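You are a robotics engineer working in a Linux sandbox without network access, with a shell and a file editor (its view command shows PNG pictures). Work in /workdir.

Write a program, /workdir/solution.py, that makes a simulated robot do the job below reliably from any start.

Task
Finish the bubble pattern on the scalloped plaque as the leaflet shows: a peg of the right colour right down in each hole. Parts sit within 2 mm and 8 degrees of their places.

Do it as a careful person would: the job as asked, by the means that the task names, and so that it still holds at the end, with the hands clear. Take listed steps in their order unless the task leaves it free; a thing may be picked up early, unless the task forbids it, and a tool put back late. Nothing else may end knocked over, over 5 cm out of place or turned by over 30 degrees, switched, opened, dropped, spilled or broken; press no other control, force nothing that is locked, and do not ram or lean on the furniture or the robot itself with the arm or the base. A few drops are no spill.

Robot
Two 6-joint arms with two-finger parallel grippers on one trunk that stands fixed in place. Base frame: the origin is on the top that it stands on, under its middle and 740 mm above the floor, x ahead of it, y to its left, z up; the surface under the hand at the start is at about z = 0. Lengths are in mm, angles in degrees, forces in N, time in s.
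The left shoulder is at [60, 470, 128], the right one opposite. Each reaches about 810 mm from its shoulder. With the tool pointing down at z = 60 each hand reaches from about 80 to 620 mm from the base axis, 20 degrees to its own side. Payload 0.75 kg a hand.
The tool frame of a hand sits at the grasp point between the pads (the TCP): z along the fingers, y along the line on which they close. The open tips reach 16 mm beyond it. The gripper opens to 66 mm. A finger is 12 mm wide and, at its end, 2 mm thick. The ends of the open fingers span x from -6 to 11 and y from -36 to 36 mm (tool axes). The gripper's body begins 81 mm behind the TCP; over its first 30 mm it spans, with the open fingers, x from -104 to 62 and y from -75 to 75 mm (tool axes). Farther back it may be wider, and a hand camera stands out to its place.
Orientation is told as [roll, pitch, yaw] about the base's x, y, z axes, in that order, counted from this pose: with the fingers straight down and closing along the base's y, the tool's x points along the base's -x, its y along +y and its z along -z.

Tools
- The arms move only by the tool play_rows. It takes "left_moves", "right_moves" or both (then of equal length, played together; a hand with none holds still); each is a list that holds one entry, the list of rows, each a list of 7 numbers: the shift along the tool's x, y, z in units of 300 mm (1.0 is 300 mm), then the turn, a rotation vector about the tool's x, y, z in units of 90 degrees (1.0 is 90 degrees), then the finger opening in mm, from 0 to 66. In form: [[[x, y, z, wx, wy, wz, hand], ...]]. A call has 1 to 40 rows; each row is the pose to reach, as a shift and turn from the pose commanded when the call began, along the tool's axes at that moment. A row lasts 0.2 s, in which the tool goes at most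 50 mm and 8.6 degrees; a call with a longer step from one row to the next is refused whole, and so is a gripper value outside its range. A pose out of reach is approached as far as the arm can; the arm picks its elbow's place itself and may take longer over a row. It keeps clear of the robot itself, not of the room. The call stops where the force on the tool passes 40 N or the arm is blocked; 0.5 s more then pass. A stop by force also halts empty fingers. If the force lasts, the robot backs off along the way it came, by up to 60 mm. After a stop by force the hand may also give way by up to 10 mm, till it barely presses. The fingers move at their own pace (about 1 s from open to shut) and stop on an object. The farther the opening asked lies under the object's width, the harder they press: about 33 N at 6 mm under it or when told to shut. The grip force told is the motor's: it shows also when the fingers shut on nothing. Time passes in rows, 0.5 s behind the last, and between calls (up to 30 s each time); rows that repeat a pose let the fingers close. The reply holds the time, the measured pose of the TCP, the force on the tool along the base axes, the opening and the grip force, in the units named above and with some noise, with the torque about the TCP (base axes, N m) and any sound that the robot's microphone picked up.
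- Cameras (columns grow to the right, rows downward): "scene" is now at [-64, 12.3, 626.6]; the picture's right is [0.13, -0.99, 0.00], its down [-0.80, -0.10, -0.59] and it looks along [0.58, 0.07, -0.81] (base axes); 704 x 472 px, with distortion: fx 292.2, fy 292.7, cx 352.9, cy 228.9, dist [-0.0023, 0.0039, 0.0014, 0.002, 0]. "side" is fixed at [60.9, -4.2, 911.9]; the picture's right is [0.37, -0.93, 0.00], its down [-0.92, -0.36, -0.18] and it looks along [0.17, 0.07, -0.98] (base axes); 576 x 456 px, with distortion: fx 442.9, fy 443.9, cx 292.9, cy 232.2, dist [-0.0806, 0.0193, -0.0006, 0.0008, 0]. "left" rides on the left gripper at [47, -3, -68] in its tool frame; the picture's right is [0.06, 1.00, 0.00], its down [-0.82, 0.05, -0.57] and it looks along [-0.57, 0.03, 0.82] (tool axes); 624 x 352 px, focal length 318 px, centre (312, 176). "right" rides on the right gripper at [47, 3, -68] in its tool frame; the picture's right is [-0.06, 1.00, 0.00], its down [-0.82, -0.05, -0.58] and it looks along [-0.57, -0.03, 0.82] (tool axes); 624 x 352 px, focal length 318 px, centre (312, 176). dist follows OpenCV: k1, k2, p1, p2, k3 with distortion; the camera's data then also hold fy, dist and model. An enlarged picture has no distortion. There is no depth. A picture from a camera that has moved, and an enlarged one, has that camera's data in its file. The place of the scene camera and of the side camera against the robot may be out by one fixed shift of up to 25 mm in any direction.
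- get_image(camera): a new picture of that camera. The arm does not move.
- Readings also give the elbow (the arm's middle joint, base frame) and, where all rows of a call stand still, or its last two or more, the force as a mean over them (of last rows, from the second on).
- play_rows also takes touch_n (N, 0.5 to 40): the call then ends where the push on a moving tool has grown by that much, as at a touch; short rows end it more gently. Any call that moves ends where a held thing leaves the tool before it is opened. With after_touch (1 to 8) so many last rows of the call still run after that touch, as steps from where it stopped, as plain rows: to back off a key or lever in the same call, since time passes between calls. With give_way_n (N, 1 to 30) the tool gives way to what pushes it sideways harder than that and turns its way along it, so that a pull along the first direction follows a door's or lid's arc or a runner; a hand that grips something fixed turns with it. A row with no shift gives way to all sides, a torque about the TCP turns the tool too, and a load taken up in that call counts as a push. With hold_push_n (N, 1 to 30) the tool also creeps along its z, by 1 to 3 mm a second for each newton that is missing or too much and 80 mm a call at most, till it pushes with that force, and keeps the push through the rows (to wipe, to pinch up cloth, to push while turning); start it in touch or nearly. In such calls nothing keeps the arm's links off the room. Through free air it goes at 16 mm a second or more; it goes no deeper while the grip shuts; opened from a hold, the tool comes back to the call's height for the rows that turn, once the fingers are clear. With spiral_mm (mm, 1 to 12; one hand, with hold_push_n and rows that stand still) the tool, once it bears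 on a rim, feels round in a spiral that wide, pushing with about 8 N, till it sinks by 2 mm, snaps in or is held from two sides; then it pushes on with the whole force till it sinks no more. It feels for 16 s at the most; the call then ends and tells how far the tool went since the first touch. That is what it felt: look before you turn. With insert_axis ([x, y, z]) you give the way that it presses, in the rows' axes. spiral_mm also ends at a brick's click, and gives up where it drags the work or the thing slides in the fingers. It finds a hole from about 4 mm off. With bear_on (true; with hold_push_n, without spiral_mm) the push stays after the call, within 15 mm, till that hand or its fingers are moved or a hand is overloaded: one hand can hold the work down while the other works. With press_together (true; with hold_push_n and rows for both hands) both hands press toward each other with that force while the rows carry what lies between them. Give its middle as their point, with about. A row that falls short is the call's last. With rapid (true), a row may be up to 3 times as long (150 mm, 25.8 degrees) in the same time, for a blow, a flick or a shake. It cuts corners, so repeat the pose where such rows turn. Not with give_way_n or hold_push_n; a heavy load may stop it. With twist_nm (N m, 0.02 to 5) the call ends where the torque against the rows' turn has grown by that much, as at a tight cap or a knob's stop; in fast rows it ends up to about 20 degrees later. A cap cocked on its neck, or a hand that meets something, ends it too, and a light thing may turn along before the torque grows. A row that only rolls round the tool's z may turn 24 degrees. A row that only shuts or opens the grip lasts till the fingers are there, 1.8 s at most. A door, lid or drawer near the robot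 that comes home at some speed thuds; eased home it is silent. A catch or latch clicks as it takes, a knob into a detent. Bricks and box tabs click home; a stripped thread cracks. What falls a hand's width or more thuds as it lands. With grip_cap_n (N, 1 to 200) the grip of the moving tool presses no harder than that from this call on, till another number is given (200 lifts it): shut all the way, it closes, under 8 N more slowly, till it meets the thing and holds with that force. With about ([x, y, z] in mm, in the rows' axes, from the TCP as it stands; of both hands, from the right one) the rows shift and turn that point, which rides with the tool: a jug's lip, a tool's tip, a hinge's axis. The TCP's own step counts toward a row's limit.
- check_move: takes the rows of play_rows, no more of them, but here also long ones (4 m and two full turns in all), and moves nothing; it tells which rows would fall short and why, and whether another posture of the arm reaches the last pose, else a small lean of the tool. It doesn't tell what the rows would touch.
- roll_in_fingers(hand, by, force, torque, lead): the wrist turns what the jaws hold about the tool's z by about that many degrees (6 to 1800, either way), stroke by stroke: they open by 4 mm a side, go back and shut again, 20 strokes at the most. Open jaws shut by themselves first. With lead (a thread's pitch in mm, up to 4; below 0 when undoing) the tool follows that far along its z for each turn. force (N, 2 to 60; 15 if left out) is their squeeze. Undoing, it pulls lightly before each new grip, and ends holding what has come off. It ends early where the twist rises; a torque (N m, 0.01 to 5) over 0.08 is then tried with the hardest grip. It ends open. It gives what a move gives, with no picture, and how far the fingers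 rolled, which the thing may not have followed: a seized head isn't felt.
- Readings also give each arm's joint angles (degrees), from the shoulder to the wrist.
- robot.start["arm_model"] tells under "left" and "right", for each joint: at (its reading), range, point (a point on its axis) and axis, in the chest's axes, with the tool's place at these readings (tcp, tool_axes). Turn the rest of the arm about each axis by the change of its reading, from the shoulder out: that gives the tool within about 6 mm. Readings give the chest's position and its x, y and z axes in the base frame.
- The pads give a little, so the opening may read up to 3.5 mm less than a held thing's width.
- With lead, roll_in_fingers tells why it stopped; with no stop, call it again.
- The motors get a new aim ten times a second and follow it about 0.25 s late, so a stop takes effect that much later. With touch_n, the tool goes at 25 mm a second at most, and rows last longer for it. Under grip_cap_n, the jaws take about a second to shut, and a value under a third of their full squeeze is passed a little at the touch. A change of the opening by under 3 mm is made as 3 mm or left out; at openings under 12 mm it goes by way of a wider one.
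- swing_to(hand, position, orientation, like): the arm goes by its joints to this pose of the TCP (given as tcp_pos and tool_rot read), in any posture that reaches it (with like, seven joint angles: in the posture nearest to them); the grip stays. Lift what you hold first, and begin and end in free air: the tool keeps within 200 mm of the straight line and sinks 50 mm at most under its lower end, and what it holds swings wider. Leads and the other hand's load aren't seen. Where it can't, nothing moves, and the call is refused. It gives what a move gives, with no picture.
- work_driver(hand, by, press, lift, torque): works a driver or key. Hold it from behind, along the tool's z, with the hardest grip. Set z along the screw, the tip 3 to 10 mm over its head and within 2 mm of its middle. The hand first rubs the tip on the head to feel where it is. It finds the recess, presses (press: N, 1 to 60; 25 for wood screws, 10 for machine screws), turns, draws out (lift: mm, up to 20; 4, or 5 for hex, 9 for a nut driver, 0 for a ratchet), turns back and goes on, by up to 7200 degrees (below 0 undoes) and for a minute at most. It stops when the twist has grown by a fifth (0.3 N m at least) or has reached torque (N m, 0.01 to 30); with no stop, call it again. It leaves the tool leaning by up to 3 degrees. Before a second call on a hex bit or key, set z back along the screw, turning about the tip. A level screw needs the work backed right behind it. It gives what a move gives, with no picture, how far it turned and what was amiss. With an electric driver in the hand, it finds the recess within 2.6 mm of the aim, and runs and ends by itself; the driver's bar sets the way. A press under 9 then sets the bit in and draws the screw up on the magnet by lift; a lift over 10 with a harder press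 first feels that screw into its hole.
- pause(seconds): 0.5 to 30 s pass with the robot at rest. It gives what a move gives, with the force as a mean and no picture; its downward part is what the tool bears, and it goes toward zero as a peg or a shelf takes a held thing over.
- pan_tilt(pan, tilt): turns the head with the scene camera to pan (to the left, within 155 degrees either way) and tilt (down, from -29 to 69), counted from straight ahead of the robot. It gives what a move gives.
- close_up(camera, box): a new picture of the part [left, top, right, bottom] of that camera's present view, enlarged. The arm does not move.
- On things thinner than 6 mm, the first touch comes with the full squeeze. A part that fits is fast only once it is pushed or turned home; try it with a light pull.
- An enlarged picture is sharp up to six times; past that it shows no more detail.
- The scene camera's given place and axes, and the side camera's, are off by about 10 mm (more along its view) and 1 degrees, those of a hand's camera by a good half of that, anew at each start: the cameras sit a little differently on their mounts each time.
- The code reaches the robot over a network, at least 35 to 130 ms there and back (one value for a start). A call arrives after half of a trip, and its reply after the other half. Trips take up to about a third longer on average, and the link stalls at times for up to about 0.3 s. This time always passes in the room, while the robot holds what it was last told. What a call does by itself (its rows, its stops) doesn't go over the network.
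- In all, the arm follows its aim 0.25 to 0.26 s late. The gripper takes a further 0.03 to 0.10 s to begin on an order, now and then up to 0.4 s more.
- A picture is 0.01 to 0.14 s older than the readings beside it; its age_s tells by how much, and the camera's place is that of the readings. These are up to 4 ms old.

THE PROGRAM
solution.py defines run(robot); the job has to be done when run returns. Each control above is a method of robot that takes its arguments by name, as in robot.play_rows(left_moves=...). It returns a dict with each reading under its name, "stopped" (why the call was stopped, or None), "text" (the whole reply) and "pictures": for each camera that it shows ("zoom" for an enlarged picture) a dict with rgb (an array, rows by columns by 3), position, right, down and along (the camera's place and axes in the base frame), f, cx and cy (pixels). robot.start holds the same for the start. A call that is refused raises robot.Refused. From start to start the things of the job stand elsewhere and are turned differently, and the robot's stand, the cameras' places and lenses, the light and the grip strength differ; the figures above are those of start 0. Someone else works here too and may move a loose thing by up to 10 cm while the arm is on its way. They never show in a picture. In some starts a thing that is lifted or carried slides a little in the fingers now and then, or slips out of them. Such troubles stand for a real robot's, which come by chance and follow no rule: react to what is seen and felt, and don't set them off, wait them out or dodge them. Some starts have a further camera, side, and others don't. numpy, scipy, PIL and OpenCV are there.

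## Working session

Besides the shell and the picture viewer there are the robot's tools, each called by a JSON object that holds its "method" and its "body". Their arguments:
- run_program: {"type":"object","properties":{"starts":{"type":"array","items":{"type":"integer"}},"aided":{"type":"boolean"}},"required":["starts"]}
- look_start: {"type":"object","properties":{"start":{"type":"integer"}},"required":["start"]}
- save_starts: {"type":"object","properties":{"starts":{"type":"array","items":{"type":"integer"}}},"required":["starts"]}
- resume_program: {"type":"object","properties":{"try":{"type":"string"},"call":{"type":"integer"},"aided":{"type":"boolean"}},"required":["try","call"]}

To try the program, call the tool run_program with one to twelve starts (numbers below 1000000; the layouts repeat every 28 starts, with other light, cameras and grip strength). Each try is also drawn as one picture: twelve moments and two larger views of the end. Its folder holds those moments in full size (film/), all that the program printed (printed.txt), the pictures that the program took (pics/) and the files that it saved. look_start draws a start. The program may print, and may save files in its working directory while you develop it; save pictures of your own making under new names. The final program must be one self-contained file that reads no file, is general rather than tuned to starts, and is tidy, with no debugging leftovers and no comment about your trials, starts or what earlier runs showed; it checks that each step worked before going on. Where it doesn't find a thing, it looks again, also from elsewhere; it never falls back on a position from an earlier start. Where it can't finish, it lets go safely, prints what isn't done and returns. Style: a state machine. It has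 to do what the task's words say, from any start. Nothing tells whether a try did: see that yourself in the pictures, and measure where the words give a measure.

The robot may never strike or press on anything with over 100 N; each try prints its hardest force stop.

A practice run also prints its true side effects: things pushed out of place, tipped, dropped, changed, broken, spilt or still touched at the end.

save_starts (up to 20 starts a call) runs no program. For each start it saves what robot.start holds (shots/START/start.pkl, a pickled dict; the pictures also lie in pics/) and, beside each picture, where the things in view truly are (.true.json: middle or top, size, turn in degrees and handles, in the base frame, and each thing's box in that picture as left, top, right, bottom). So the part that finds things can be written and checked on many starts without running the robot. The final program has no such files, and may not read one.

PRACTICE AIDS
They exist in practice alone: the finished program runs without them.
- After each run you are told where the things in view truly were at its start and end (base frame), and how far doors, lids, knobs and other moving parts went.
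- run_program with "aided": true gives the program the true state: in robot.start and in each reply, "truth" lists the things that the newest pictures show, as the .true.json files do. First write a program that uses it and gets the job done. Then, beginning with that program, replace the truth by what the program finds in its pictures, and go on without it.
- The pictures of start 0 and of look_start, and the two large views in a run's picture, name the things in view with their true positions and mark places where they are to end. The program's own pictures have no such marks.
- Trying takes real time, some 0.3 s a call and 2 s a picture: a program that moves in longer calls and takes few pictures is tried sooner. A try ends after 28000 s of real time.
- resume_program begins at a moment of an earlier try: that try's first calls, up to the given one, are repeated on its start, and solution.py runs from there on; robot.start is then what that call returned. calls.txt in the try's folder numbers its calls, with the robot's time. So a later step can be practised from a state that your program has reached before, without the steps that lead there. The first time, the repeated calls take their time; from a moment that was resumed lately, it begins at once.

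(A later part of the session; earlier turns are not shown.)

```bash
cd /workdir; cat src/c_plaque.py src/d_pegs.py
```

```text
# ---------------------------------------------------------------- the plaque

BOARD = 15.0
PLAQUE_RADIUS = 107.0
PATTERN = {
    "blue": [(62.06, -41.66), (47.45, -5.96), (68.88, 26.04)],
    "red": [(26.15, -55.62), (11.87, -19.77), (16.74, 18.45), (39.58, 49.54)],
    "green": [(-17.79, -49.15), (-23.98, 3.23), (-5.69, 52.71)],
    "pink": [(-59.35, -42.06), (-62.0, 5.09), (-49.97, 50.74)],
}
HOLES = [(colour, np.array([x, y, 0.0])) for colour, places in PATTERN.items() for x, y in places]
HOLE, TEAL, PURPLE, YELLOW = range(4)


def plaque_marks():
    """Holes, printed dots and rim beads in the plaque's own frame: places, kinds and radii."""
    rim = np.arange(22) * 360 / 22
    groups = [
        (HOLE, 5.1, [place[:2] for _, place in HOLES]),
        (TEAL, 2.6, [(-6.52, -25.49), (9.82, -65.49), (35.63, 70.21), (13.36, 49.99), (-3.67, 17.6)]),
        (PURPLE, 2.9, [(-43.57, -17.52), (-31.19, -66.38), (-13.21, 74.34), (-26.35, 55.43), (-39.41, 23.56)]),
        (YELLOW, 5.2, [97 * rot_z(angle + 9.4)[:2, 0] for angle in rim]),
        (TEAL, 2.6, [97 * rot_z(angle + 17.58)[:2, 0] for angle in rim]),
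    ]
    table = np.array([(x, y, 0.0, kind, radius) for kind, radius, places in groups for x, y in places])
    return table[:, :3], table[:, 3].astype(int), table[:, 4]


MARKS, MARK_KINDS, MARK_RADII = plaque_marks()
INNER = np.linalg.norm(MARKS, axis=1) < 90


def round_blobs(mask, size):
    """The round, whole blobs of a mask that are narrower than `size` pixels, as (rows, columns, long radius)."""
    count, labels, boxes, _ = cv2.connectedComponentsWithStats(ndimage.binary_fill_holes(mask).astype(np.uint8), connectivity=4)
    for index in range(1, count):
        x, y, width, height, area = boxes[index]
        border = min(x, y, mask.shape[1] - x - width, mask.shape[0] - y - height)
        if area >= 10 and max(width, height) <= 1.2 * size and border >= 2:
            rows, columns = np.nonzero(labels[y:y + height, x:x + width] == index)
            short, long = 2 * np.sqrt(np.linalg.eigvalsh(np.cov(columns, rows) + np.eye(2) / 12))
            if area >= 0.96 * np.pi * short * long and long <= 3 * short:
                yield y + rows, x + columns, long


def mark_kind(tint):
    """The kind of mark that has this colour in proportion to the ground round it, or None."""
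    red, green, blue = tint
    if tint.max() < 0.45 and np.ptp(tint) < 0.17:
        return HOLE
    if red > 0.38 and blue < 0.6 * red and green > 0.5 * red:
        return YELLOW
    if red < 0.7 * green:
        return TEAL
    return PURPLE if green < 0.8 * blue else None


def find_spots(view, size):
    """Round spots on a light ground: centres, kinds and long radii. The darker levels part spots from shadows."""
    smooth = cv2.GaussianBlur(view.rgb.astype(np.float32), (0, 0), 0.7) + 4
    ratio = smooth / cv2.morphologyEx(cv2.GaussianBlur(smooth, (0, 0), 1.2), cv2.MORPH_CLOSE, np.ones((size, size), np.uint8))
    spots = []
    for level in (0.64, 0.46, 0.33):
        for rows, columns, radius in round_blobs(ratio.min(2) < level, size):
            u, v, kind = columns.mean(), rows.mean(), mark_kind(np.median(ratio[rows, columns], 0))
            if kind is not None and all(np.hypot(u - spot[0], v - spot[1]) > spot[3] for spot in spots):
                spots.append((u, v, kind, radius))
    spots = np.array(spots).reshape(-1, 4)
    return spots[:, :2], spots[:, 2].astype(int), spots[:, 3]


def flat_fit(source, target):
    """The level frame that best carries the source points onto the target points."""
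    a, b = source - source.mean(0), target - target.mean(0)
    rot = rot_z(bearing(((a * b)[:, :2].sum(), (a[:, 0] * b[:, 1] - a[:, 1] * b[:, 0]).sum())))
    return Pose(rot, target.mean(0) - rot @ source.mean(0))


class Sighting:
    """The plaque's marks as one picture shows them."""

    def __init__(self, view, size=61):
        self.view = view
        pixels, kinds, radii = find_spots(view, size)
        points = view.on_level(pixels, BOARD)
        radii = radii * view.depth(points) / view.focal[0]
        expected = np.where((kinds == HOLE) | (kinds == YELLOW), 5.1, 2.8)
        sized = (radii > 0.6 * expected) & (radii < 1.6 * expected)
        self.pixels, self.kinds, self.points = pixels[sized], kinds[sized], points[sized]
        self.spots = self.marks = np.zeros(0, int)

    def pair(self, points, within):
        """Pairs the spots, given in the plaque's frame, with marks of their kind."""
        gaps = np.linalg.norm(points[:, None, :2] - MARKS[:, :2], axis=2) + 1e3 * (self.kinds[:, None] != MARK_KINDS)
        self.spots = np.nonzero(gaps.min(1) < within)[0]
        self.marks = gaps.argmin(1)[self.spots]
        return len(self.spots)

    def guesses(self):
        """Frames of the plaque that put two inner marks on two spots, the best supported first."""
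        inner, found = np.nonzero(INNER)[0], []
        spans = MARKS[inner, None] - MARKS[inner]
        usable = np.nonzero(self.kinds != YELLOW)[0]
        usable = usable[np.argsort((self.kinds[usable] == TEAL), kind="stable")][:14]
        for a, b in itertools.combinations(usable, 2):
            length = np.linalg.norm(self.points[a] - self.points[b])
            fits = np.abs(np.linalg.norm(spans, axis=2) - length) < 1.5 + 0.06 * length
            fits &= (MARK_KINDS[inner, None] == self.kinds[a]) & (MARK_KINDS[inner] == self.kinds[b])
            for i, j in np.argwhere(fits) if length > 30 else []:
                plaque = flat_fit(MARKS[inner[[i, j]]], self.points[[a, b]])
                found.append((self.pair(plaque.inverse() @ self.points, 5.0) + INNER[self.marks].sum(), plaque))
        return [plaque for _, plaque in sorted(found, key=lambda item: -item[0])[:6]]

    def resect(self, plaque, least=7, doubt=50.0):
        """The camera's pose in the plaque's frame, by the marks; None where fewer than `least` of them agree."""
        start, step = plaque.inverse() @ self.view.pose, np.zeros(6)
        for within in (6.0, 5.0, 3.0, 1.5, 1.0):
            if self.pair(self.view.on_level(self.pixels, 0.0, start.nudged(step)), within) < least:
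                return None
            marks, pixels = MARKS[self.marks], self.pixels[self.spots]
            step = least_squares(lambda x: np.r_[(self.view.project(marks, start.nudged(x)) - pixels).ravel(), x / doubt],
                                 step, loss="soft_l1").x
        return start.nudged(step)

    def confirm(self, plaque, least=7, doubt=50.0):
        """The camera's pose in the plaque's frame if the plaque lies about as expected, else None."""
        camera = self.resect(plaque, least, doubt)
        if camera is None:
            return None
        radii = np.linalg.norm(self.view.on_level(self.pixels, 0.0, camera), axis=1)
        inner = INNER[self.marks].sum()
        agreed = len(self.marks) >= 0.7 * (radii < PLAQUE_RADIUS).sum() and inner >= max(1, 0.5 * (radii < 86).sum())
        return camera if agreed else None

    def search(self):
        """The camera's pose in the plaque's frame, wherever the plaque lies, or None."""
        best, most = None, 0
        for plaque in self.guesses():
            camera = self.resect(plaque)
            if camera is not None and INNER[self.marks].sum() >= 4 and len(self.marks) + INNER[self.marks].sum() > most:
                best, most = camera, len(self.marks) + INNER[self.marks].sum()
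        if most < 15:
            return None
        self.pair(self.view.on_level(self.pixels, 0.0, best), 1.0)
        return best


def fit_arms(shots, plaque):
    """Fits the arms' zero errors and camera mounts, and the plaque's frame, to (arm, sighting) pairs."""
    arms = list(dict.fromkeys(arm for arm, _ in shots))
    spread = np.tile([1.0, 0.5, 0.5, 3.5, 1.2, 1.2, 0.4, 0.4, 0.4, 4.0, 4.0, 6.0], len(arms))

    def frame(x):
        return plaque.nudged([0, 0, x[0], x[1], x[2], 0])

    def misses(x):
        errors, out = dict(zip(arms, x[3:].reshape(-1, 2, 6))), [x[3:] / spread]
        for arm, seen in shots:
            pixels = seen.view.project(frame(x) @ MARKS[seen.marks], arm.camera_pose(seen.view.joints, *errors[arm]))
            out.append((pixels - seen.pixels[seen.spots]).ravel() * 3 / np.sqrt(len(seen.marks)))
        return np.concatenate(out)

    fit = least_squares(misses, np.zeros(3 + len(spread)))
    fit = least_squares(misses, fit.x, loss="soft_l1", f_scale=1.5)
    for arm, errors in zip(arms, fit.x[3:].reshape(-1, 2, 6)):
        arm.zero_error, arm.mount_error = errors
    return frame(fit.x), float(np.sqrt(np.mean(fit.fun[len(spread):] ** 2)))


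# ---------------------------------------------------------------- pegs

STEM_LENGTH, STEM_RADIUS = 10.0, 2.75
HEADS = {"blue": (10.5, 6.0, 8.9), "red": (7.9, 5.8, 7.6), "green": (9.5, 5.9, 8.5), "pink": (11.9, 6.1, 9.7),
         "yellow": (9.5, 5.9, 8.5)}
MIDDLE = 5.0
CIRCLE = np.array([rot_z(angle)[:, 0] for angle in range(0, 360, 10)])
DIRECTIONS = np.array([rot_z(137.508 * index) @ [np.sqrt(1 - z * z), 0, z] for index, z in enumerate(np.linspace(1, -1, 360))])
SLIDES = np.array([step for step in itertools.product(np.arange(-5.6, 5.7, 0.7), repeat=2) if np.hypot(*step) < 5.9])


def frame_along(axis):
    """The rotation whose z is the given direction and whose y is level."""
    return rot_z(bearing(axis)) @ rot_y(angle_between(axis, UP))


class Peg:
    """A peg: the frame's origin is the middle of its head, and its z runs from the stem to the dome."""

    def __init__(self, colour, pose):
        self.colour, self.pose = colour, pose
        self.radius, self.collar, self.dome = HEADS[colour]

    @classmethod
    def at(cls, colour, middle, axis=UP):
        return cls(colour, Pose(frame_along(axis), middle))

    @property
    def middle(self):
        return self.pose.pos

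    @property
    def axis(self):
        return self.pose.rot[:, 2]

    def point(self, height):
        """The point of the axis that lies this far above the underside of the head."""
        return self.middle + self.axis * (height - MIDDLE)

    def solids(self):
        """Points on the head and points on the stem."""
        arc = np.radians(np.arange(0, 90, 11))
        rings = np.array([(STEM_RADIUS, -STEM_LENGTH), (STEM_RADIUS, 0.0), (self.radius, 0.0),
                          *zip(self.radius * np.cos(arc), self.collar + self.dome * np.sin(arc))])
        points = self.pose @ (rings[:, None, :1] * CIRCLE + (rings[:, None, 1:] - MIDDLE) * UP)
        return points[2:].reshape(-1, 3), points[:2].reshape(-1, 3)

    @property
    def lowest(self):
        return min(solid[:, 2].min() for solid in self.solids())


class Outline:
    """The outline of a peg in a picture: two convex polygons, for the head and the stem."""

    def __init__(self, peg, view):
        self.parts = []
        for solid in peg.solids():
            pixels = view.project(solid)
            corners = pixels[cv2.convexHull(pixels.astype(np.float32), returnPoints=False)[:, 0]]
            edges = np.roll(corners, -1, 0) - corners
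            lengths = np.linalg.norm(edges, axis=1) + 1e-9
            self.parts.append((corners, edges, lengths, edges[:, ::-1] * [1, -1] / lengths[:, None]))

    def distances(self, pixels):
        """Signed distance of each pixel from each of the two polygons."""
        return np.array([(pixels @ normals.T - (corners * normals).sum(1)).max(1) for corners, _, _, normals in self.parts])

    def samples(self, spacing):
        """Evenly spaced points of the outline, their outward normals, and which of them are on the stem."""
        found = []
        for index, (corners, edges, lengths, normals) in enumerate(self.parts):
            ends = np.cumsum(lengths)
            way = np.arange(spacing / 2, ends[-1], spacing)
            edge = np.searchsorted(ends, way)
            points = corners[edge] + edges[edge] * (1 - (ends[edge] - way) / lengths[edge])[:, None]
            outer = self.distances(points)[1 - index] > 0.3 * spacing
            found.append((points[outer], normals[edge][outer], np.full(outer.sum(), index == 1)))
        return tuple(np.concatenate(column) for column in zip(*found))


def colour_slopes(rgb, blur):
    """Gradients of brightness and of two tints, all on a log scale, along the columns and the rows."""
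    logs = np.log(cv2.GaussianBlur(rgb.astype(np.float32), (0, 0), blur) + 10)
    mixed = logs @ np.array([[0.33, 0.33, 0.33], [0.7, -0.7, 0.0], [0.4, 0.4, -0.8]], np.float32).T
    return [cv2.Sobel(mixed, cv2.CV_32F, *order, ksize=3) / 8 for order in ((1, 0), (0, 1))]


def edge_field(slopes, noise):
    """Direction of the edge at each pixel as a doubled angle, of length 1 for a clear edge."""
    across, down = slopes
    xx, yy, xy = (across ** 2).sum(2), (down ** 2).sum(2), (across * down).sum(2)
    return np.dstack([xx - yy, 2 * xy]) / (xx + yy + noise ** 2)[..., None]


def pick(image, pixels):
    """Values of an image at an array of pixel places."""
    flat = pixels.reshape(-1, 2).astype(np.float32)
    padded = np.resize(flat, (len(flat) // 1024 + 1, 1024, 2))
    values = cv2.remap(image, padded, None, cv2.INTER_LINEAR, borderMode=cv2.BORDER_REPLICATE)
    return values.reshape(-1, image.shape[2])[:len(flat)].reshape(*pixels.shape[:-1], -1)


def edge_support(field, pixels, normals):
    """How well the edges at these pixels run across these normals, from -1 to 1."""
    doubled = np.stack([normals[..., 0] ** 2 - normals[..., 1] ** 2, 2 * normals[..., 0] * normals[..., 1]], -1)
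    return (pick(field, pixels) * doubled).sum(-1)


class Patch(View):
    """A small part of a picture, redrawn at a fixed scale as if the camera looked straight at it."""

    SCALE, HALF = 6.0, 168

    def __init__(self, view, target):
        sight = np.asarray(target, float) - view.pose.pos
        right = unit(np.cross(view.pose.rot[:, 1], sight))
        self.pose = Pose(np.column_stack([right, np.cross(unit(sight), right), unit(sight)]), view.pose.pos)
        self.focal, self.centre = np.full(2, self.SCALE * np.linalg.norm(sight)), np.full(2, float(self.HALF))
        grid = np.dstack(np.meshgrid(*[np.arange(2 * self.HALF)] * 2))
        source = view.project(view.pose.pos + 100 * self.rays(grid))
        self.rgb = pick(view.rgb.astype(np.float32), source)
        self.slopes = colour_slopes(self.rgb, max(1.1, 0.6 * self.focal[0] / view.focal[0]))
        for slope in self.slopes:
            slope[~view.shows(source, 2)] = 0
        self.field = cv2.GaussianBlur(edge_field(self.slopes, 0.012), (0, 0), 0.3 * self.SCALE)

    def edges_near(self, peg, reach):
        """For points along the peg's outline: the edge within `reach` mm, and how clear it is (0 to 1)."""
        points, normals, _ = Outline(peg, self).samples(self.SCALE)
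        steps = np.arange(-reach * self.SCALE, reach * self.SCALE + 0.1, 0.5)
        probes = points[:, None] + normals[:, None] * steps[:, None]
        across, down = (pick(slope, probes) for slope in self.slopes)
        nx, ny = normals[:, None, :1], normals[:, None, 1:]
        strength = np.linalg.norm(across * nx + down * ny, axis=2) - np.linalg.norm(down * nx - across * ny, axis=2)
        peaks = np.zeros_like(strength, bool)
        peaks[:, 1:-1] = (strength[:, 1:-1] >= strength[:, :-2]) & (strength[:, 1:-1] > strength[:, 2:])
        clear = np.maximum(strength, 0) * peaks
        clear = clear / (clear + 0.02)
        best = np.argmax(clear * np.exp(-(steps / steps[-1]) ** 2), axis=1)
        rows = np.arange(len(points))
        return probes[rows, best], clear[rows, best]


def fit_peg(peg, patches, spread, reaches=(2.5, 1.5, 0.8)):
    """Draws the peg's outline onto the edges; `spread` is the doubt in its tilt (degrees) and in x, y, z (mm)."""
    start, step = peg, np.zeros(5)
    spread = np.array([spread[0], *spread], float)

    def moved(x):
        x = x * np.minimum(spread, 1.0)
        return Peg(start.colour, Pose(start.pose.rot @ rot_vec([x[0], x[1], 0]), start.middle + x[2:]))

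    for reach in reaches:
        edges = [patch.edges_near(moved(step), reach) for patch in patches]

        def misses(x):
            trial = moved(x)
            gaps = [Outline(trial, patch).distances(points).min(0) * clear / (0.2 * reach * Patch.SCALE)
                    for patch, (points, clear) in zip(patches, edges)]
            return np.concatenate([*gaps, 2 * x / np.maximum(spread, 1.0)])

        for _ in range(3):
            here = misses(step)
            slope = np.array([misses(step + 0.05 * nudge) - here for nudge in np.eye(5)]).T / 0.05
            weight = 1 / np.sqrt(1 + here ** 2)
            weight[-5:] = 1
            step = step - np.linalg.lstsq(slope * weight[:, None], here * weight, rcond=None)[0]
    return moved(step)


def agreement(peg, patch):
    """For points along the peg's outline: how clearly the picture has an edge right there (0 to 1)."""
    points, clear = patch.edges_near(peg, 1.0)
    return clear * np.exp(-(Outline(peg, patch).distances(points).min(0) / (0.5 * Patch.SCALE)) ** 2)


def triangulate(views, pixels):
    """The point nearest to the rays through these pixels."""
    rays = [unit(view.rays(pixel)) for view, pixel in zip(views, pixels)]
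    across = [np.eye(3) - np.outer(ray, ray) for ray in rays]
    return np.linalg.solve(sum(across), sum(part @ view.pose.pos for part, view in zip(across, views)))


def line_up(peg, patch):
    """Slides the peg's outline to where the patch supports it best: that support, and the pixel of its middle."""
    points, normals, _ = Outline(peg, patch).samples(1.5 * Patch.SCALE)
    support = (edge_support(patch.field, points + SLIDES[:, None] * Patch.SCALE, normals) - 0.2).sum(1)
    return support.max(), patch.project(peg.middle) + SLIDES[support.argmax()] * Patch.SCALE


def match(peg, patches, tilt):
    """Fits a peg to patches whose cameras may each be a little off; returns a score and the fitted peg."""
    pixels = [line_up(peg, patch)[1] for patch in patches]
    middle = triangulate(patches, pixels)
    patches = [copy.copy(patch) for patch in patches]
    for patch, pixel in zip(patches, pixels):
        ray, sight = unit(patch.rays(pixel)), middle - patch.pose.pos
        patch.pose = patch.pose.shifted(sight - ray * (ray @ sight))
    peg = fit_peg(Peg.at(peg.colour, middle, peg.axis), patches, (tilt, 3, 3, 3), (1.6, 1.0, 0.7))
    return sum((agreement(peg, patch) - 0.3).sum() for patch in patches), Peg.at(peg.colour, peg.middle, peg.axis)


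def orientations(peg, patches, within=180.0):
    """The ways the peg may lie, with its axis no farther than `within` from the given one, as (score, peg)."""
    axes = DIRECTIONS[DIRECTIONS @ peg.axis >= np.cos(np.radians(within))]
    support = np.array([sum(line_up(Peg.at(peg.colour, peg.middle, axis), patch)[0] for patch in patches) for axis in axes])
    chosen = []
    for axis in axes[np.argsort(-support)]:
        if len(chosen) < 6 and all(angle_between(axis, other) > 17 for other in chosen):
            chosen.append(axis)
    return [match(Peg.at(peg.colour, peg.middle, axis), patches, 15.0) for axis in chosen]


def locate(peg, view, level=None):
    """The peg moved across `level`, or else across the view, to where it shows; and how clearly it does (0 to 1)."""
    patch = Patch(view, peg.middle)
    rough = patch.pose.pos + patch.rays(line_up(peg, patch)[1]) * patch.depth(peg.middle)
    seen = fit_peg(Peg(peg.colour, Pose(peg.pose.rot, rough)), [patch], (0.01, 3, 3, 3), (1.4, 0.8))
    sight = seen.middle - patch.pose.pos
    level = sight if level is None else level
    middle = patch.pose.pos + sight * ((peg.middle - patch.pose.pos) @ level) / (sight @ level)
    return Peg(peg.colour, Pose(peg.pose.rot, middle)), agreement(seen, patch).mean()


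def is_there(peg, view):
    """Whether a view shows a peg of that colour in just that place."""
    face = view.project(peg.middle + CIRCLE[::3] * 4.5 + 3 * UP)
    if not view.shows(face, 3).all() or has_tint(pick(cv2.blur(view.rgb, (3, 3)), face), peg.colour).mean() < 0.6:
        return False
    seen, clear = locate(peg, view, UP)
    return clear > 0.15 and np.linalg.norm(seen.middle - peg.middle) < 1.8


def tints(rgb):
    """How much redder and how much bluer than green the pixel values are, on a log scale."""
    red, green, blue = np.moveaxis(np.log(np.asarray(rgb, float) + 10), -1, 0)
    return np.stack([red - green, blue - green], -1)


def has_tint(rgb, colour):
    """Whether pixel values may be those of a peg of this colour, in light or in shadow."""
    warm, cool = np.moveaxis(tints(rgb), -1, 0)
    return {"blue": (cool > 0.5) & (cool > warm + 0.15),
            "green": (warm < -0.2) & (cool < 0.2),
            "yellow": (cool < -0.8) & (warm < 0.75),
            "red": (warm > 1.0) & (cool < 0.4 * (warm - 1.0)),
            "pink": (warm > 0.3) & (warm < 1.9) & (cool > -0.3) & (cool < 0.7 * warm)}[colour]


def level_grid(low, high, z, step=1.5):
    xs, ys = np.arange(low[0], high[0], step), np.arange(low[1], high[1], step)
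    return np.stack(np.broadcast_arrays(xs[:, None], ys, float(z)), -1).reshape(-1, 3)


def find_heads(view, colours, places, least=0.42):
    """Round heads of the given colours among the places, as (score, colour, place), the clearest first."""
    places = places[view.shows(view.project(places), 6) & (view.depth(places) > 40)]
    if not len(places):
        return []
    scale = view.focal[0] / np.median(view.depth(places))
    field = edge_field(colour_slopes(view.rgb, max(1.0, 0.55 * scale)), 0.04 / scale)
    smooth = cv2.GaussianBlur(view.rgb.astype(np.float32), (0, 0), 0.8 * scale)
    sight = places - view.pose.pos
    first = np.cross(view.pose.rot[:, 1], sight)
    spokes = np.stack([first, np.cross(sight, first)], 1)
    spokes /= np.linalg.norm(spokes, axis=2, keepdims=True)
    centres = view.project(places)
    spokes = view.project(places[:, None] + spokes) - centres[:, None]
    inner = pick(smooth, centres[:, None] + 4.0 * CIRCLE[::6, :2] @ spokes)
    found = []
    for colour in colours:
        tinted = np.nonzero(has_tint(inner, colour).sum(1) >= 4)[0]
        if not len(tinted):
            continue
        rim = CIRCLE[::2, :2] @ spokes[tinted]
        normals = rim / np.linalg.norm(rim, axis=2, keepdims=True)
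        scores = np.max([edge_support(field, centres[tinted, None] + rim * HEADS[colour][0] * size, normals).mean(1)
                         for size in (0.92, 1.04)], axis=0)
        found += [(score, colour, place) for score, place in zip(scores[scores > least], places[tinted][scores > least])]
    return apart(found)


def apart(heads):
    """The clearest of the heads that are not on top of a clearer one."""
    kept = []
    for head in sorted(heads, key=lambda item: -item[0]):
        if all(np.linalg.norm(head[2] - other[2]) > 13 for other in kept):
            kept.append(head)
    return kept
```

```bash
cd /workdir; cat src/e_room.py src/f_plan.py
```

```text
# ---------------------------------------------------------------- the room

HOLDER_TOP = 18.0
LEAFLET_WIDTH, LEAFLET_HEIGHT, LEAFLET_LEAN = 420.0, 265.0, 28.0
MAST_FOOT, MAST_LEAN = np.array([0.0, 0.0, 30.0]), -20.0
WALL_Y = -550.0


def paper_tint(view, plaque):
    face = plaque @ np.concatenate([CIRCLE * radius for radius in (15, 35, 55, 86)])
    colours = pick(view.rgb.astype(np.float32), view.project(face))
    return np.median(tints(colours[colours[:, 1] >= np.median(colours[:, 1])]), 0)


def find_holders(view, plaque):
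    """The wooden holders, as (frame on the table, half sizes)."""
    warm, cool = np.moveaxis(tints(cv2.GaussianBlur(view.rgb, (0, 0), 1.0)) - paper_tint(view, plaque), -1, 0)
    wood = cv2.morphologyEx(((cool < -0.3) & (warm < 0.3 - cool)).astype(np.uint8), cv2.MORPH_OPEN, np.ones((3, 3)))
    holders = []
    for contour in cv2.findContours(wood, cv2.RETR_EXTERNAL, cv2.CHAIN_APPROX_SIMPLE)[0]:
        hull = cv2.convexHull(contour)[:, 0]
        if cv2.contourArea(hull) < 300:
            continue
        area, outline = cv2.intersectConvexConvex(*[view.on_level(hull, z)[:, :2].astype(np.float32) for z in (0, HOLDER_TOP)])
        if 6000 < area < 22000:
            (x, y), size, angle = cv2.minAreaRect(outline)
            if np.hypot(x - plaque.pos[0], y - plaque.pos[1]) > PLAQUE_RADIUS and max(size) < 195 and abs(y) < 410 and 0 < x < 600:
                holders.append((Pose(rot_z(angle), (x, y, 0)), np.array(size) / 2 + 1))
    return holders


def find_leaflet(view, plaque):
    """The frame at the middle of the leaflet's foot, its x pointing to the back; None where it is not seen."""
    xs, ys = np.arange(250.0, 640.0, 2), np.arange(-450.0, 450.0, 2)
    cells = np.stack(np.broadcast_arrays(xs[:, None], ys, 0.0), -1)
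    tint = tints(pick(cv2.GaussianBlur(view.rgb.astype(np.float32), (0, 0), 0.8), view.project(cells))) - paper_tint(view, plaque)
    table = np.median(tint[:50], (0, 1))
    paper = np.linalg.norm(tint, axis=2) < 0.5 * np.linalg.norm(table)
    paper &= np.linalg.norm((cells - plaque.pos)[..., :2] - [5, 0], axis=2) > PLAQUE_RADIUS + 12
    paper = ndimage.binary_opening(paper, np.ones((2, 4)))
    edge = np.column_stack([xs[paper.argmax(0)], ys, np.zeros_like(ys)])[paper.any(0)]
    best, most = None, 0.25 * LEAFLET_WIDTH
    for angle in range(-25, 26):
        local = edge @ rot_z(angle)
        near = np.abs(local[:, :1] - local[:, 0]) < 3
        if len(local) and near.sum(1).max() > most:
            foot = local[near[near.sum(1).argmax()]]
            middle = np.array([np.median(foot[:, 0]), np.percentile(foot[:, 1], [1, 99]).mean(), 0])
            best, most = Pose(rot_z(angle), rot_z(angle) @ middle), len(foot)
    return best


@functools.cache
def hand_shape(opening):
    """Points on a hand in its tool frame, and the room that each of them needs."""
    sections = [(15.7, -2, 8), (10, -4.5, 9.5), (5, -7, 11), (0, -9, 12), (-10, -13, 14), (-20, -17.5, 16), (-35, -24, 23), (-50, -30, 30)]
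    fingers = [(x, way * (opening / 2 + thick), z, 0) for z, near, far in sections for x in np.linspace(near, far, 3)
               for thick in (0, 2 + 0.45 * (15.7 - z)) for way in (-1, 1)]
    rail = [(x, y, z, 8) for x in (-25, 25) for y in np.linspace(-78, 78, 7) for z in (-72, -110)]
    ends = [(x, y, z, 8) for x, z in ((45, -62), (60, -80), (60, -110), (-60, -80), (-90, -83), (-104, -105), (-112, -122))
            for y in (-28, 0, 28)]
    wrist = [(0, 0, z, 45) for z in (-150, -185, -220)]
    shape = np.array(fingers + rail + ends + wrist, float)
    return shape[:, :3], shape[:, 3]


def arm_shape(arm, pose, opening):
    """Points on a hand and then on its forearm, and the room that each of them needs."""
    points, pads = hand_shape(round(opening))
    q = arm.kin.inverse(pose)
    forearm = np.zeros((0, 3)) if q is None else np.linspace(*arm.kin.links(q)[:2], 8)
    return np.vstack([pose @ points, forearm]), np.r_[pads, np.full(len(forearm), 35.0)]


def outside(*excesses):
    """Distance from a box, given by how far the points lie beyond each pair of its faces."""
    excesses = np.array(excesses)
    return np.linalg.norm(np.maximum(excesses, 0), axis=0) + np.minimum(excesses.max(0), 0)


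def robot_gaps(arm, pose, opening, other=None):
    """A hand's and forearm's least distances from the other arm and, counted at a third, from the robot's body."""
    points, pads = arm_shape(arm, pose, opening)
    theirs, their_pads = arm_shape(arm.partner, other or arm.partner.tool, arm.partner.width)
    mast = (points - MAST_FOOT - [30, 0, 0]) @ rot_y(MAST_LEAN)
    radius, z = np.linalg.norm((points - arm.kin.shoulder)[:, :2], axis=1), points[:, 2]
    body = np.min([np.linalg.norm(mast[:, :2], axis=1) - 18, np.linalg.norm(points - MAST_FOOT, axis=1) - 55,
                   outside(radius - 114, z - 90), outside(radius - 55, z - 170)], axis=0)
    return np.array([(cdist(points, theirs) - their_pads - pads[:, None]).min(), (body - pads).min() / 3])


class Room:
    """What is known of the things on the table, and how near a hand would come to them."""

    def __init__(self):
        self.plaque = self.leaflet = None
        self.holders, self.loose, self.filled = [], [], set()

    def seated(self, hole):
        """The peg as it belongs in a hole."""
        colour, place = HOLES[hole]
        return Peg.at(colour, self.plaque @ place + UP * MIDDLE)

    def empty(self, colour):
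        return [hole for hole, (wanted, _) in enumerate(HOLES) if wanted == colour and hole not in self.filled]

    def on_holder(self, point):
        return any((np.abs(frame.inverse() @ point)[:2] < half).all() for frame, half in self.holders)

    def on_plaque(self, point):
        return np.linalg.norm((point - self.plaque.pos)[:2]) < PLAQUE_RADIUS

    def footing(self, peg):
        """How far a peg's height is from any at which it could rest where it is, in mm."""
        levels = [0.0]
        if self.on_holder(peg.middle):
            levels += [HOLDER_TOP, HOLDER_TOP - STEM_LENGTH]
        if self.on_plaque(peg.middle):
            levels += [BOARD, BOARD - STEM_LENGTH]
        return min(abs(peg.lowest - level) for level in levels)

    def identify(self, colour, patches):
        """The peg that the patches show, or None, and whether more views could hardly change that."""
        guess = Peg.at(colour, triangulate(patches, [patch.centre for patch in patches]))
        if not 0 < guess.middle[2] < 45:
            return None, False
        score, upright = match(guess, patches, 0.01)
        if score > 8 * len(patches) and self.on_holder(upright.middle) and abs(upright.middle[2] - HOLDER_TOP - MIDDLE) < 3:
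            return upright, True
        lying = [(fit, peg) for fit, peg in orientations(guess, patches) if peg.axis[2] < 0.6]
        found = [(score + 2 * len(patches), upright)] + lying
        found = sorted(((score - 2 * max(self.footing(peg) - 1.5, 0), peg) for score, peg in found), key=lambda item: -item[0])
        score, peg = found[0]
        rival = max((other for other, rival in found if angle_between(rival.axis, peg.axis) > 25), default=-np.inf)
        if score < 2 * len(patches):
            return None, False
        return peg, score - rival > 5 and (peg is upright or len(patches) > 2)

    def behind_leaflet(self, points):
        """Whether the points on the table lie under the leaflet or are hidden by it."""
        if self.leaflet is None:
            return np.zeros(len(points), bool)
        x, y, _ = (self.leaflet.inverse() @ points).T
        return (x > -10) & (np.abs(y) < LEAFLET_WIDTH / 2 + 5 + 0.35 * x)

    def gaps(self, arm, pose, opening, skip=None, other=None):
        """The hand's least distance from each obstacle but the peg `skip`; `other` is a pose of the other hand."""
        points, pads = hand_shape(round(opening))
        points = pose @ points
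        z, rim = points[:, 2], np.linalg.norm((points - self.plaque.pos)[:, :2], axis=1)
        gaps = [z, points[:, 1] - WALL_Y, outside(rim - PLAQUE_RADIUS, z - BOARD), outside(np.abs(rim - 97) - 6, z - BOARD - 3)]
        gaps += [outside(*(np.abs(frame.inverse() @ points)[:, :2] - half).T, z - HOLDER_TOP) for frame, half in self.holders]
        if self.leaflet is not None:
            local = self.leaflet.inverse() @ points
            face = -local @ rot_y(LEAFLET_LEAN)[:, 0]
            gaps.append(outside(face, np.abs(local[:, 1]) - LEAFLET_WIDTH / 2, z - LEAFLET_HEIGHT) - 6)
        pegs = [peg for peg in self.loose if peg is not skip] + [self.seated(hole) for hole in self.filled]
        gaps += [np.linalg.norm(points - peg.middle, axis=1) - peg.radius - 1.5 for peg in pegs]
        return np.r_[(np.array(gaps) - pads).min(1), robot_gaps(arm, pose, opening, other)]


class Head:
    """The scene camera on the robot's head."""

    def __init__(self, robot):
        self.robot = robot
        self.size = robot.start["pictures"]["scene"]["rgb"].shape[1::-1]
        self.error = Pose(np.eye(3), np.zeros(3))
        self.turned = self.whole = None

    def turn(self, pan, tilt):
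        if self.turned != (pan, tilt):
            self.robot.pan_tilt(pan=pan, tilt=tilt)
            self.turned = (pan, tilt)
            self.survey()

    def survey(self):
        self.whole = self.look()

    def look(self, box=None):
        view = View(self.robot.close_up(camera="scene", box=box or [0, 0, *self.size])["pictures"]["zoom"])
        view.pose = view.told @ self.error
        return view

    def look_over(self, low, high):
        """An enlarged picture of a rectangle of the table."""
        corners = [(x, y, 15.0) for x in (low[0], high[0]) for y in (low[1], high[1])]
        pixels = self.whole.project(corners, self.whole.told @ self.error)
        return self.look(box_round((pixels.min(0) + pixels.max(0)) / 2, np.ptp(pixels, axis=0) / 2, self.size))


# ---------------------------------------------------------------- planning

TRAVEL_HEIGHT = 62.0
GRIP_ROOM, RELEASE_ROOM = 12.0, 8.0
MEETING_PLACES = [(215, 110), (255, 130), (300, 170)]
DETOURS = np.array(list(itertools.product(range(-180, 61, 30), range(-90, 91, 30), range(0, 151, 30))), float)
NOTHING = (np.inf, None)


def by_head(lean):
    """The tool's pose in the frame of a peg that it holds by the collar of the head."""
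    rot = tool_axes(0, lean)
    height = 4.0 + 3.0 * abs(np.sin(np.radians(lean)))
    return Pose(rot, UP * (height - MIDDLE) - rot @ [3.0, 0.0, 14.0])


def by_stem(lean):
    """The tool's pose in the frame of a peg that it holds by the stem."""
    rot = tool_axes(0, 180 + lean)
    height = -2.5 - 3.5 * np.cos(np.radians(lean)) - 5.0 * abs(np.sin(np.radians(lean)))
    return Pose(rot, UP * (height - MIDDLE) - rot @ [3.0, 0.0, 12.2])


def parked(arm, low=False):
    """A pose at the side, out of the other hand's way and out of the scene camera's view."""
    return Pose(tool_axes(0), (340.0, 440.0 * arm.outward, 95.0 if low else 240.0))


def cheapest(plans):
    return min(plans, key=lambda plan: plan[0], default=NOTHING)


def strain(q, pose):
    """How awkward a posture is: a leaning tool, a twisted or straight wrist and a stretched elbow all count."""
    return (0.03 * angle_between(pose.rot[:, 2], -UP) + 0.012 * abs(q[3]) + 0.003 * abs(q[5])
            + 0.05 * max(0, 55 - q[2]) + 0.1 * max(0, 40 - q[2]) + 0.05 * max(0, 32 - q[4]))


class Planner:
    """Chooses tool poses and ways that the arms can reach and that keep clear of everything in the room."""

    def __init__(self, room):
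        self.room = room
        self.variety, self.dice = 0.0, np.random.default_rng(0)

    def round_peg(self, arm, peg, hold, opening, in_air=False, other=None):
        """The best turn of a hold about the peg's axis, as (cost, tool pose); `variety` blurs the ranking."""
        plans = []
        for spin in range(0, 360, 15):
            pose = peg.pose.nudged([0, 0, spin, 0, 0, 0]) @ hold
            back, distance = (-pose.rot[:, 2], 50) if in_air else (UP, 32)
            way = [pose, pose.shifted(0.6 * distance * back), arm.funnel(pose, peg.middle, distance, back)]
            if all(arm.solve(step) is not None for step in way):
                plans.append((strain(arm.solve(pose), pose) + self.variety * self.dice.random(), way))
        best = NOTHING
        for cost, way in sorted(plans, key=lambda plan: plan[0]):
            if cost >= best[0]:
                break
            gaps = np.min([self.room.gaps(arm, step, opening, peg, other) for step in way[::2]], axis=0)
            if gaps.min() > -1.5:
                best = cheapest([best, (cost + (np.maximum(5 - gaps, 0) ** 2).sum() / 8, way[0])])
        return best

    def placing(self, arm, colour, hold):
        """The best empty hole for a held peg, as (cost, (hole, tool pose with the stem just above the hole))."""
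        plans = []
        for hole in self.room.empty(colour):
            peg = self.room.seated(hole)
            peg = Peg.at(colour, peg.middle + 2 * UP)
            cost, pose = self.round_peg(arm, peg, hold, 2 * peg.radius + RELEASE_ROOM, other=parked(arm.partner))
            if pose is not None:
                own, others = (np.linalg.norm(peg.middle - each.kin.shoulder) for each in (arm, arm.partner))
                plans.append((cost + (own - others) / 300, (hole, pose.shifted(UP * (STEM_LENGTH - 2)))))
        return cheapest(plans)

    def head_grasp(self, arm, peg):
        """The best grasp from which the peg can go straight into a hole, as (cost, tool pose)."""
        best = NOTHING
        for lean in (0, -12, 12, -22, 22, -31, 31, -40, 40):
            cost, pose = self.round_peg(arm, peg, by_head(lean), 2 * peg.radius + GRIP_ROOM)
            if cost + 0.03 * abs(lean) - 1 < best[0]:
                best = cheapest([best, (cost + self.placing(arm, peg.colour, by_head(lean))[0], pose)])
        return best

    def stem_grasp(self, arm, peg):
        """The best grasp of a lying peg by its stem, as (cost, tool pose); a slanting one is easier to hand over."""
        plans = [(lean, self.round_peg(arm, peg, by_stem(lean), 2 * STEM_RADIUS + GRIP_ROOM)) for lean in range(-70, 71, 10)]
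        return cheapest([(cost - 0.015 * abs(lean), pose) for lean, (cost, pose) in plans])

    def any_grasp(self, arm, peg):
        """The best grasp by the head from any side, good only for taking the peg elsewhere, as (cost, tool pose)."""
        return cheapest([self.round_peg(arm, peg, by_head(lean), 2 * peg.radius + GRIP_ROOM) for lean in range(-150, 151, 15)])

    def grasp(self, arm, peg):
        """How to take a peg that is on the table, as (tool pose, whether by the stem)."""
        cost, pose = self.head_grasp(arm, peg)
        if cost > 5 and peg.axis[2] < 0.35:
            stem_cost, stem_pose = self.stem_grasp(arm, peg)
            if stem_cost < cost:
                return stem_pose, True
        if not np.isfinite(cost):
            cost, pose = self.any_grasp(arm, peg)
        if not np.isfinite(cost):
            raise Trouble(f"the {arm.side} hand cannot take the {peg.colour} peg at {peg.middle[:2].round()}")
        return pose, False

    def meeting(self, giver, peg, hold):
        """How to offer a peg that is held by its stem, as (cost, (giver's tool pose, taker's tool pose))."""
        taker, plans = giver.partner, []
        placings = {lean: self.placing(taker, peg.colour, by_head(lean))[0] for lean in (-31, -16, 0, 16, 31)}
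        for (x, z), turn, rise in itertools.product(MEETING_PLACES, (-30, 0, 30, 60), (0, 20)):
            shown = Peg.at(peg.colour, np.array([x, 0.0, z]), rot_z(-giver.outward * (90 - turn)) @ rot_y(-rise)[:, 0])
            giving, offer = self.round_peg(giver, shown, hold, 2 * STEM_RADIUS, in_air=True)
            for lean in placings if offer is not None else []:
                taking, pose = self.round_peg(taker, shown, by_head(lean), 2 * peg.radius + GRIP_ROOM, True, offer)
                plans.append((giving + taking + placings[lean], (offer, pose)))
        return cheapest(plans)

    def free(self, arm, poses, room=8.0):
        """The first of the poses that the arm can take with room to spare, or None."""
        for pose in poses:
            if arm.solve(pose) is not None and self.room.gaps(arm, pose, arm.opening).min() > room:
                return pose
        return None

    def viewpoint(self, arm, point, spin, distance, lean=0.0):
        """A pose that looks at a point with the wrist turned by `spin`, leaning as near to `lean` as it can."""
        rots = [tool_axes(arm.radial(point), lean + extra) @ rot_z(spin) for extra in (0, -10, 10, -20, 20, -30, 30, -40, 40, -50)]
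        return self.free(arm, (arm.facing(point, rot, distance + extra) for extra in (0, 35, 70) for rot in rots))

    def two_views(self, arm, point, rots, distances):
        """Up to two free poses, with axes from `rots`, that look at a point from clearly different sides."""
        views, sight = [], arm.mount.rot[:, 2]
        for distance, rot in itertools.product(distances, rots):
            if len(views) < 2 and all(angle_between(rot @ sight, view.rot @ sight) > 30 for view in views):
                views += filter(None, [self.free(arm, [arm.facing(point, rot, distance)])])
        return views

    def way_round(self, arm, line):
        """Postures that keep as near to a line of poses as the obstacles allow, or None."""
        lengths = np.linalg.norm(DETOURS * [1.0, 1.3, 1.2], axis=1)
        queue, tried = sorted((length, 0, detour, []) for detour, length in enumerate(lengths)), set()
        while queue:
            cost, index, detour, postures = heapq.heappop(queue)
            if (index, detour) in tried:
                continue
            tried.add((index, detour))
            pose = self.free(arm, [line[index].shifted(rot_z(arm.radial(line[index].pos)) @ DETOURS[detour])], 4.0)
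            if pose is None:
                continue
            postures = [*postures, arm.solve(pose).tolist()]
            if index == len(line) - 1:
                return np.array(postures)
            for near in np.nonzero(np.abs(DETOURS - DETOURS[detour]).max(1) <= 30)[0]:
                heapq.heappush(queue, (cost + lengths[near], index + 1, near, postures))
        return None

    def travel(self, arm, goal):
        """Goes up, across above everything on the table, and down to the goal."""
        start, end = arm.joints, arm.joints_for(goal)
        heights = [max((arm.pose_at(q) @ TIPS)[2], TRAVEL_HEIGHT) for q in (start, end)]
        line = []
        for part in np.linspace(0, 1, int(arm.stride(start, end) / 35) + 2):
            pose = arm.pose_at(start + (end - start) * part)
            line.append(pose.shifted(UP * (np.interp(part, (0, 1), heights) - (pose @ TIPS)[2])))
        postures = self.way_round(arm, line)
        if postures is None:
            raise Trouble(f"the {arm.side} arm has no free way to {goal.pos.round()}")
        if not arm.aim_known:
            arm.follow(postures[:1], pace=12, free=False)
            arm.swing(postures[0])
        arm.follow([*postures, end])

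    def park(self, arm, low=False):
        if np.linalg.norm(arm.tool.pos - parked(arm, low).pos) > 25:
            self.travel(arm, parked(arm, low))
```

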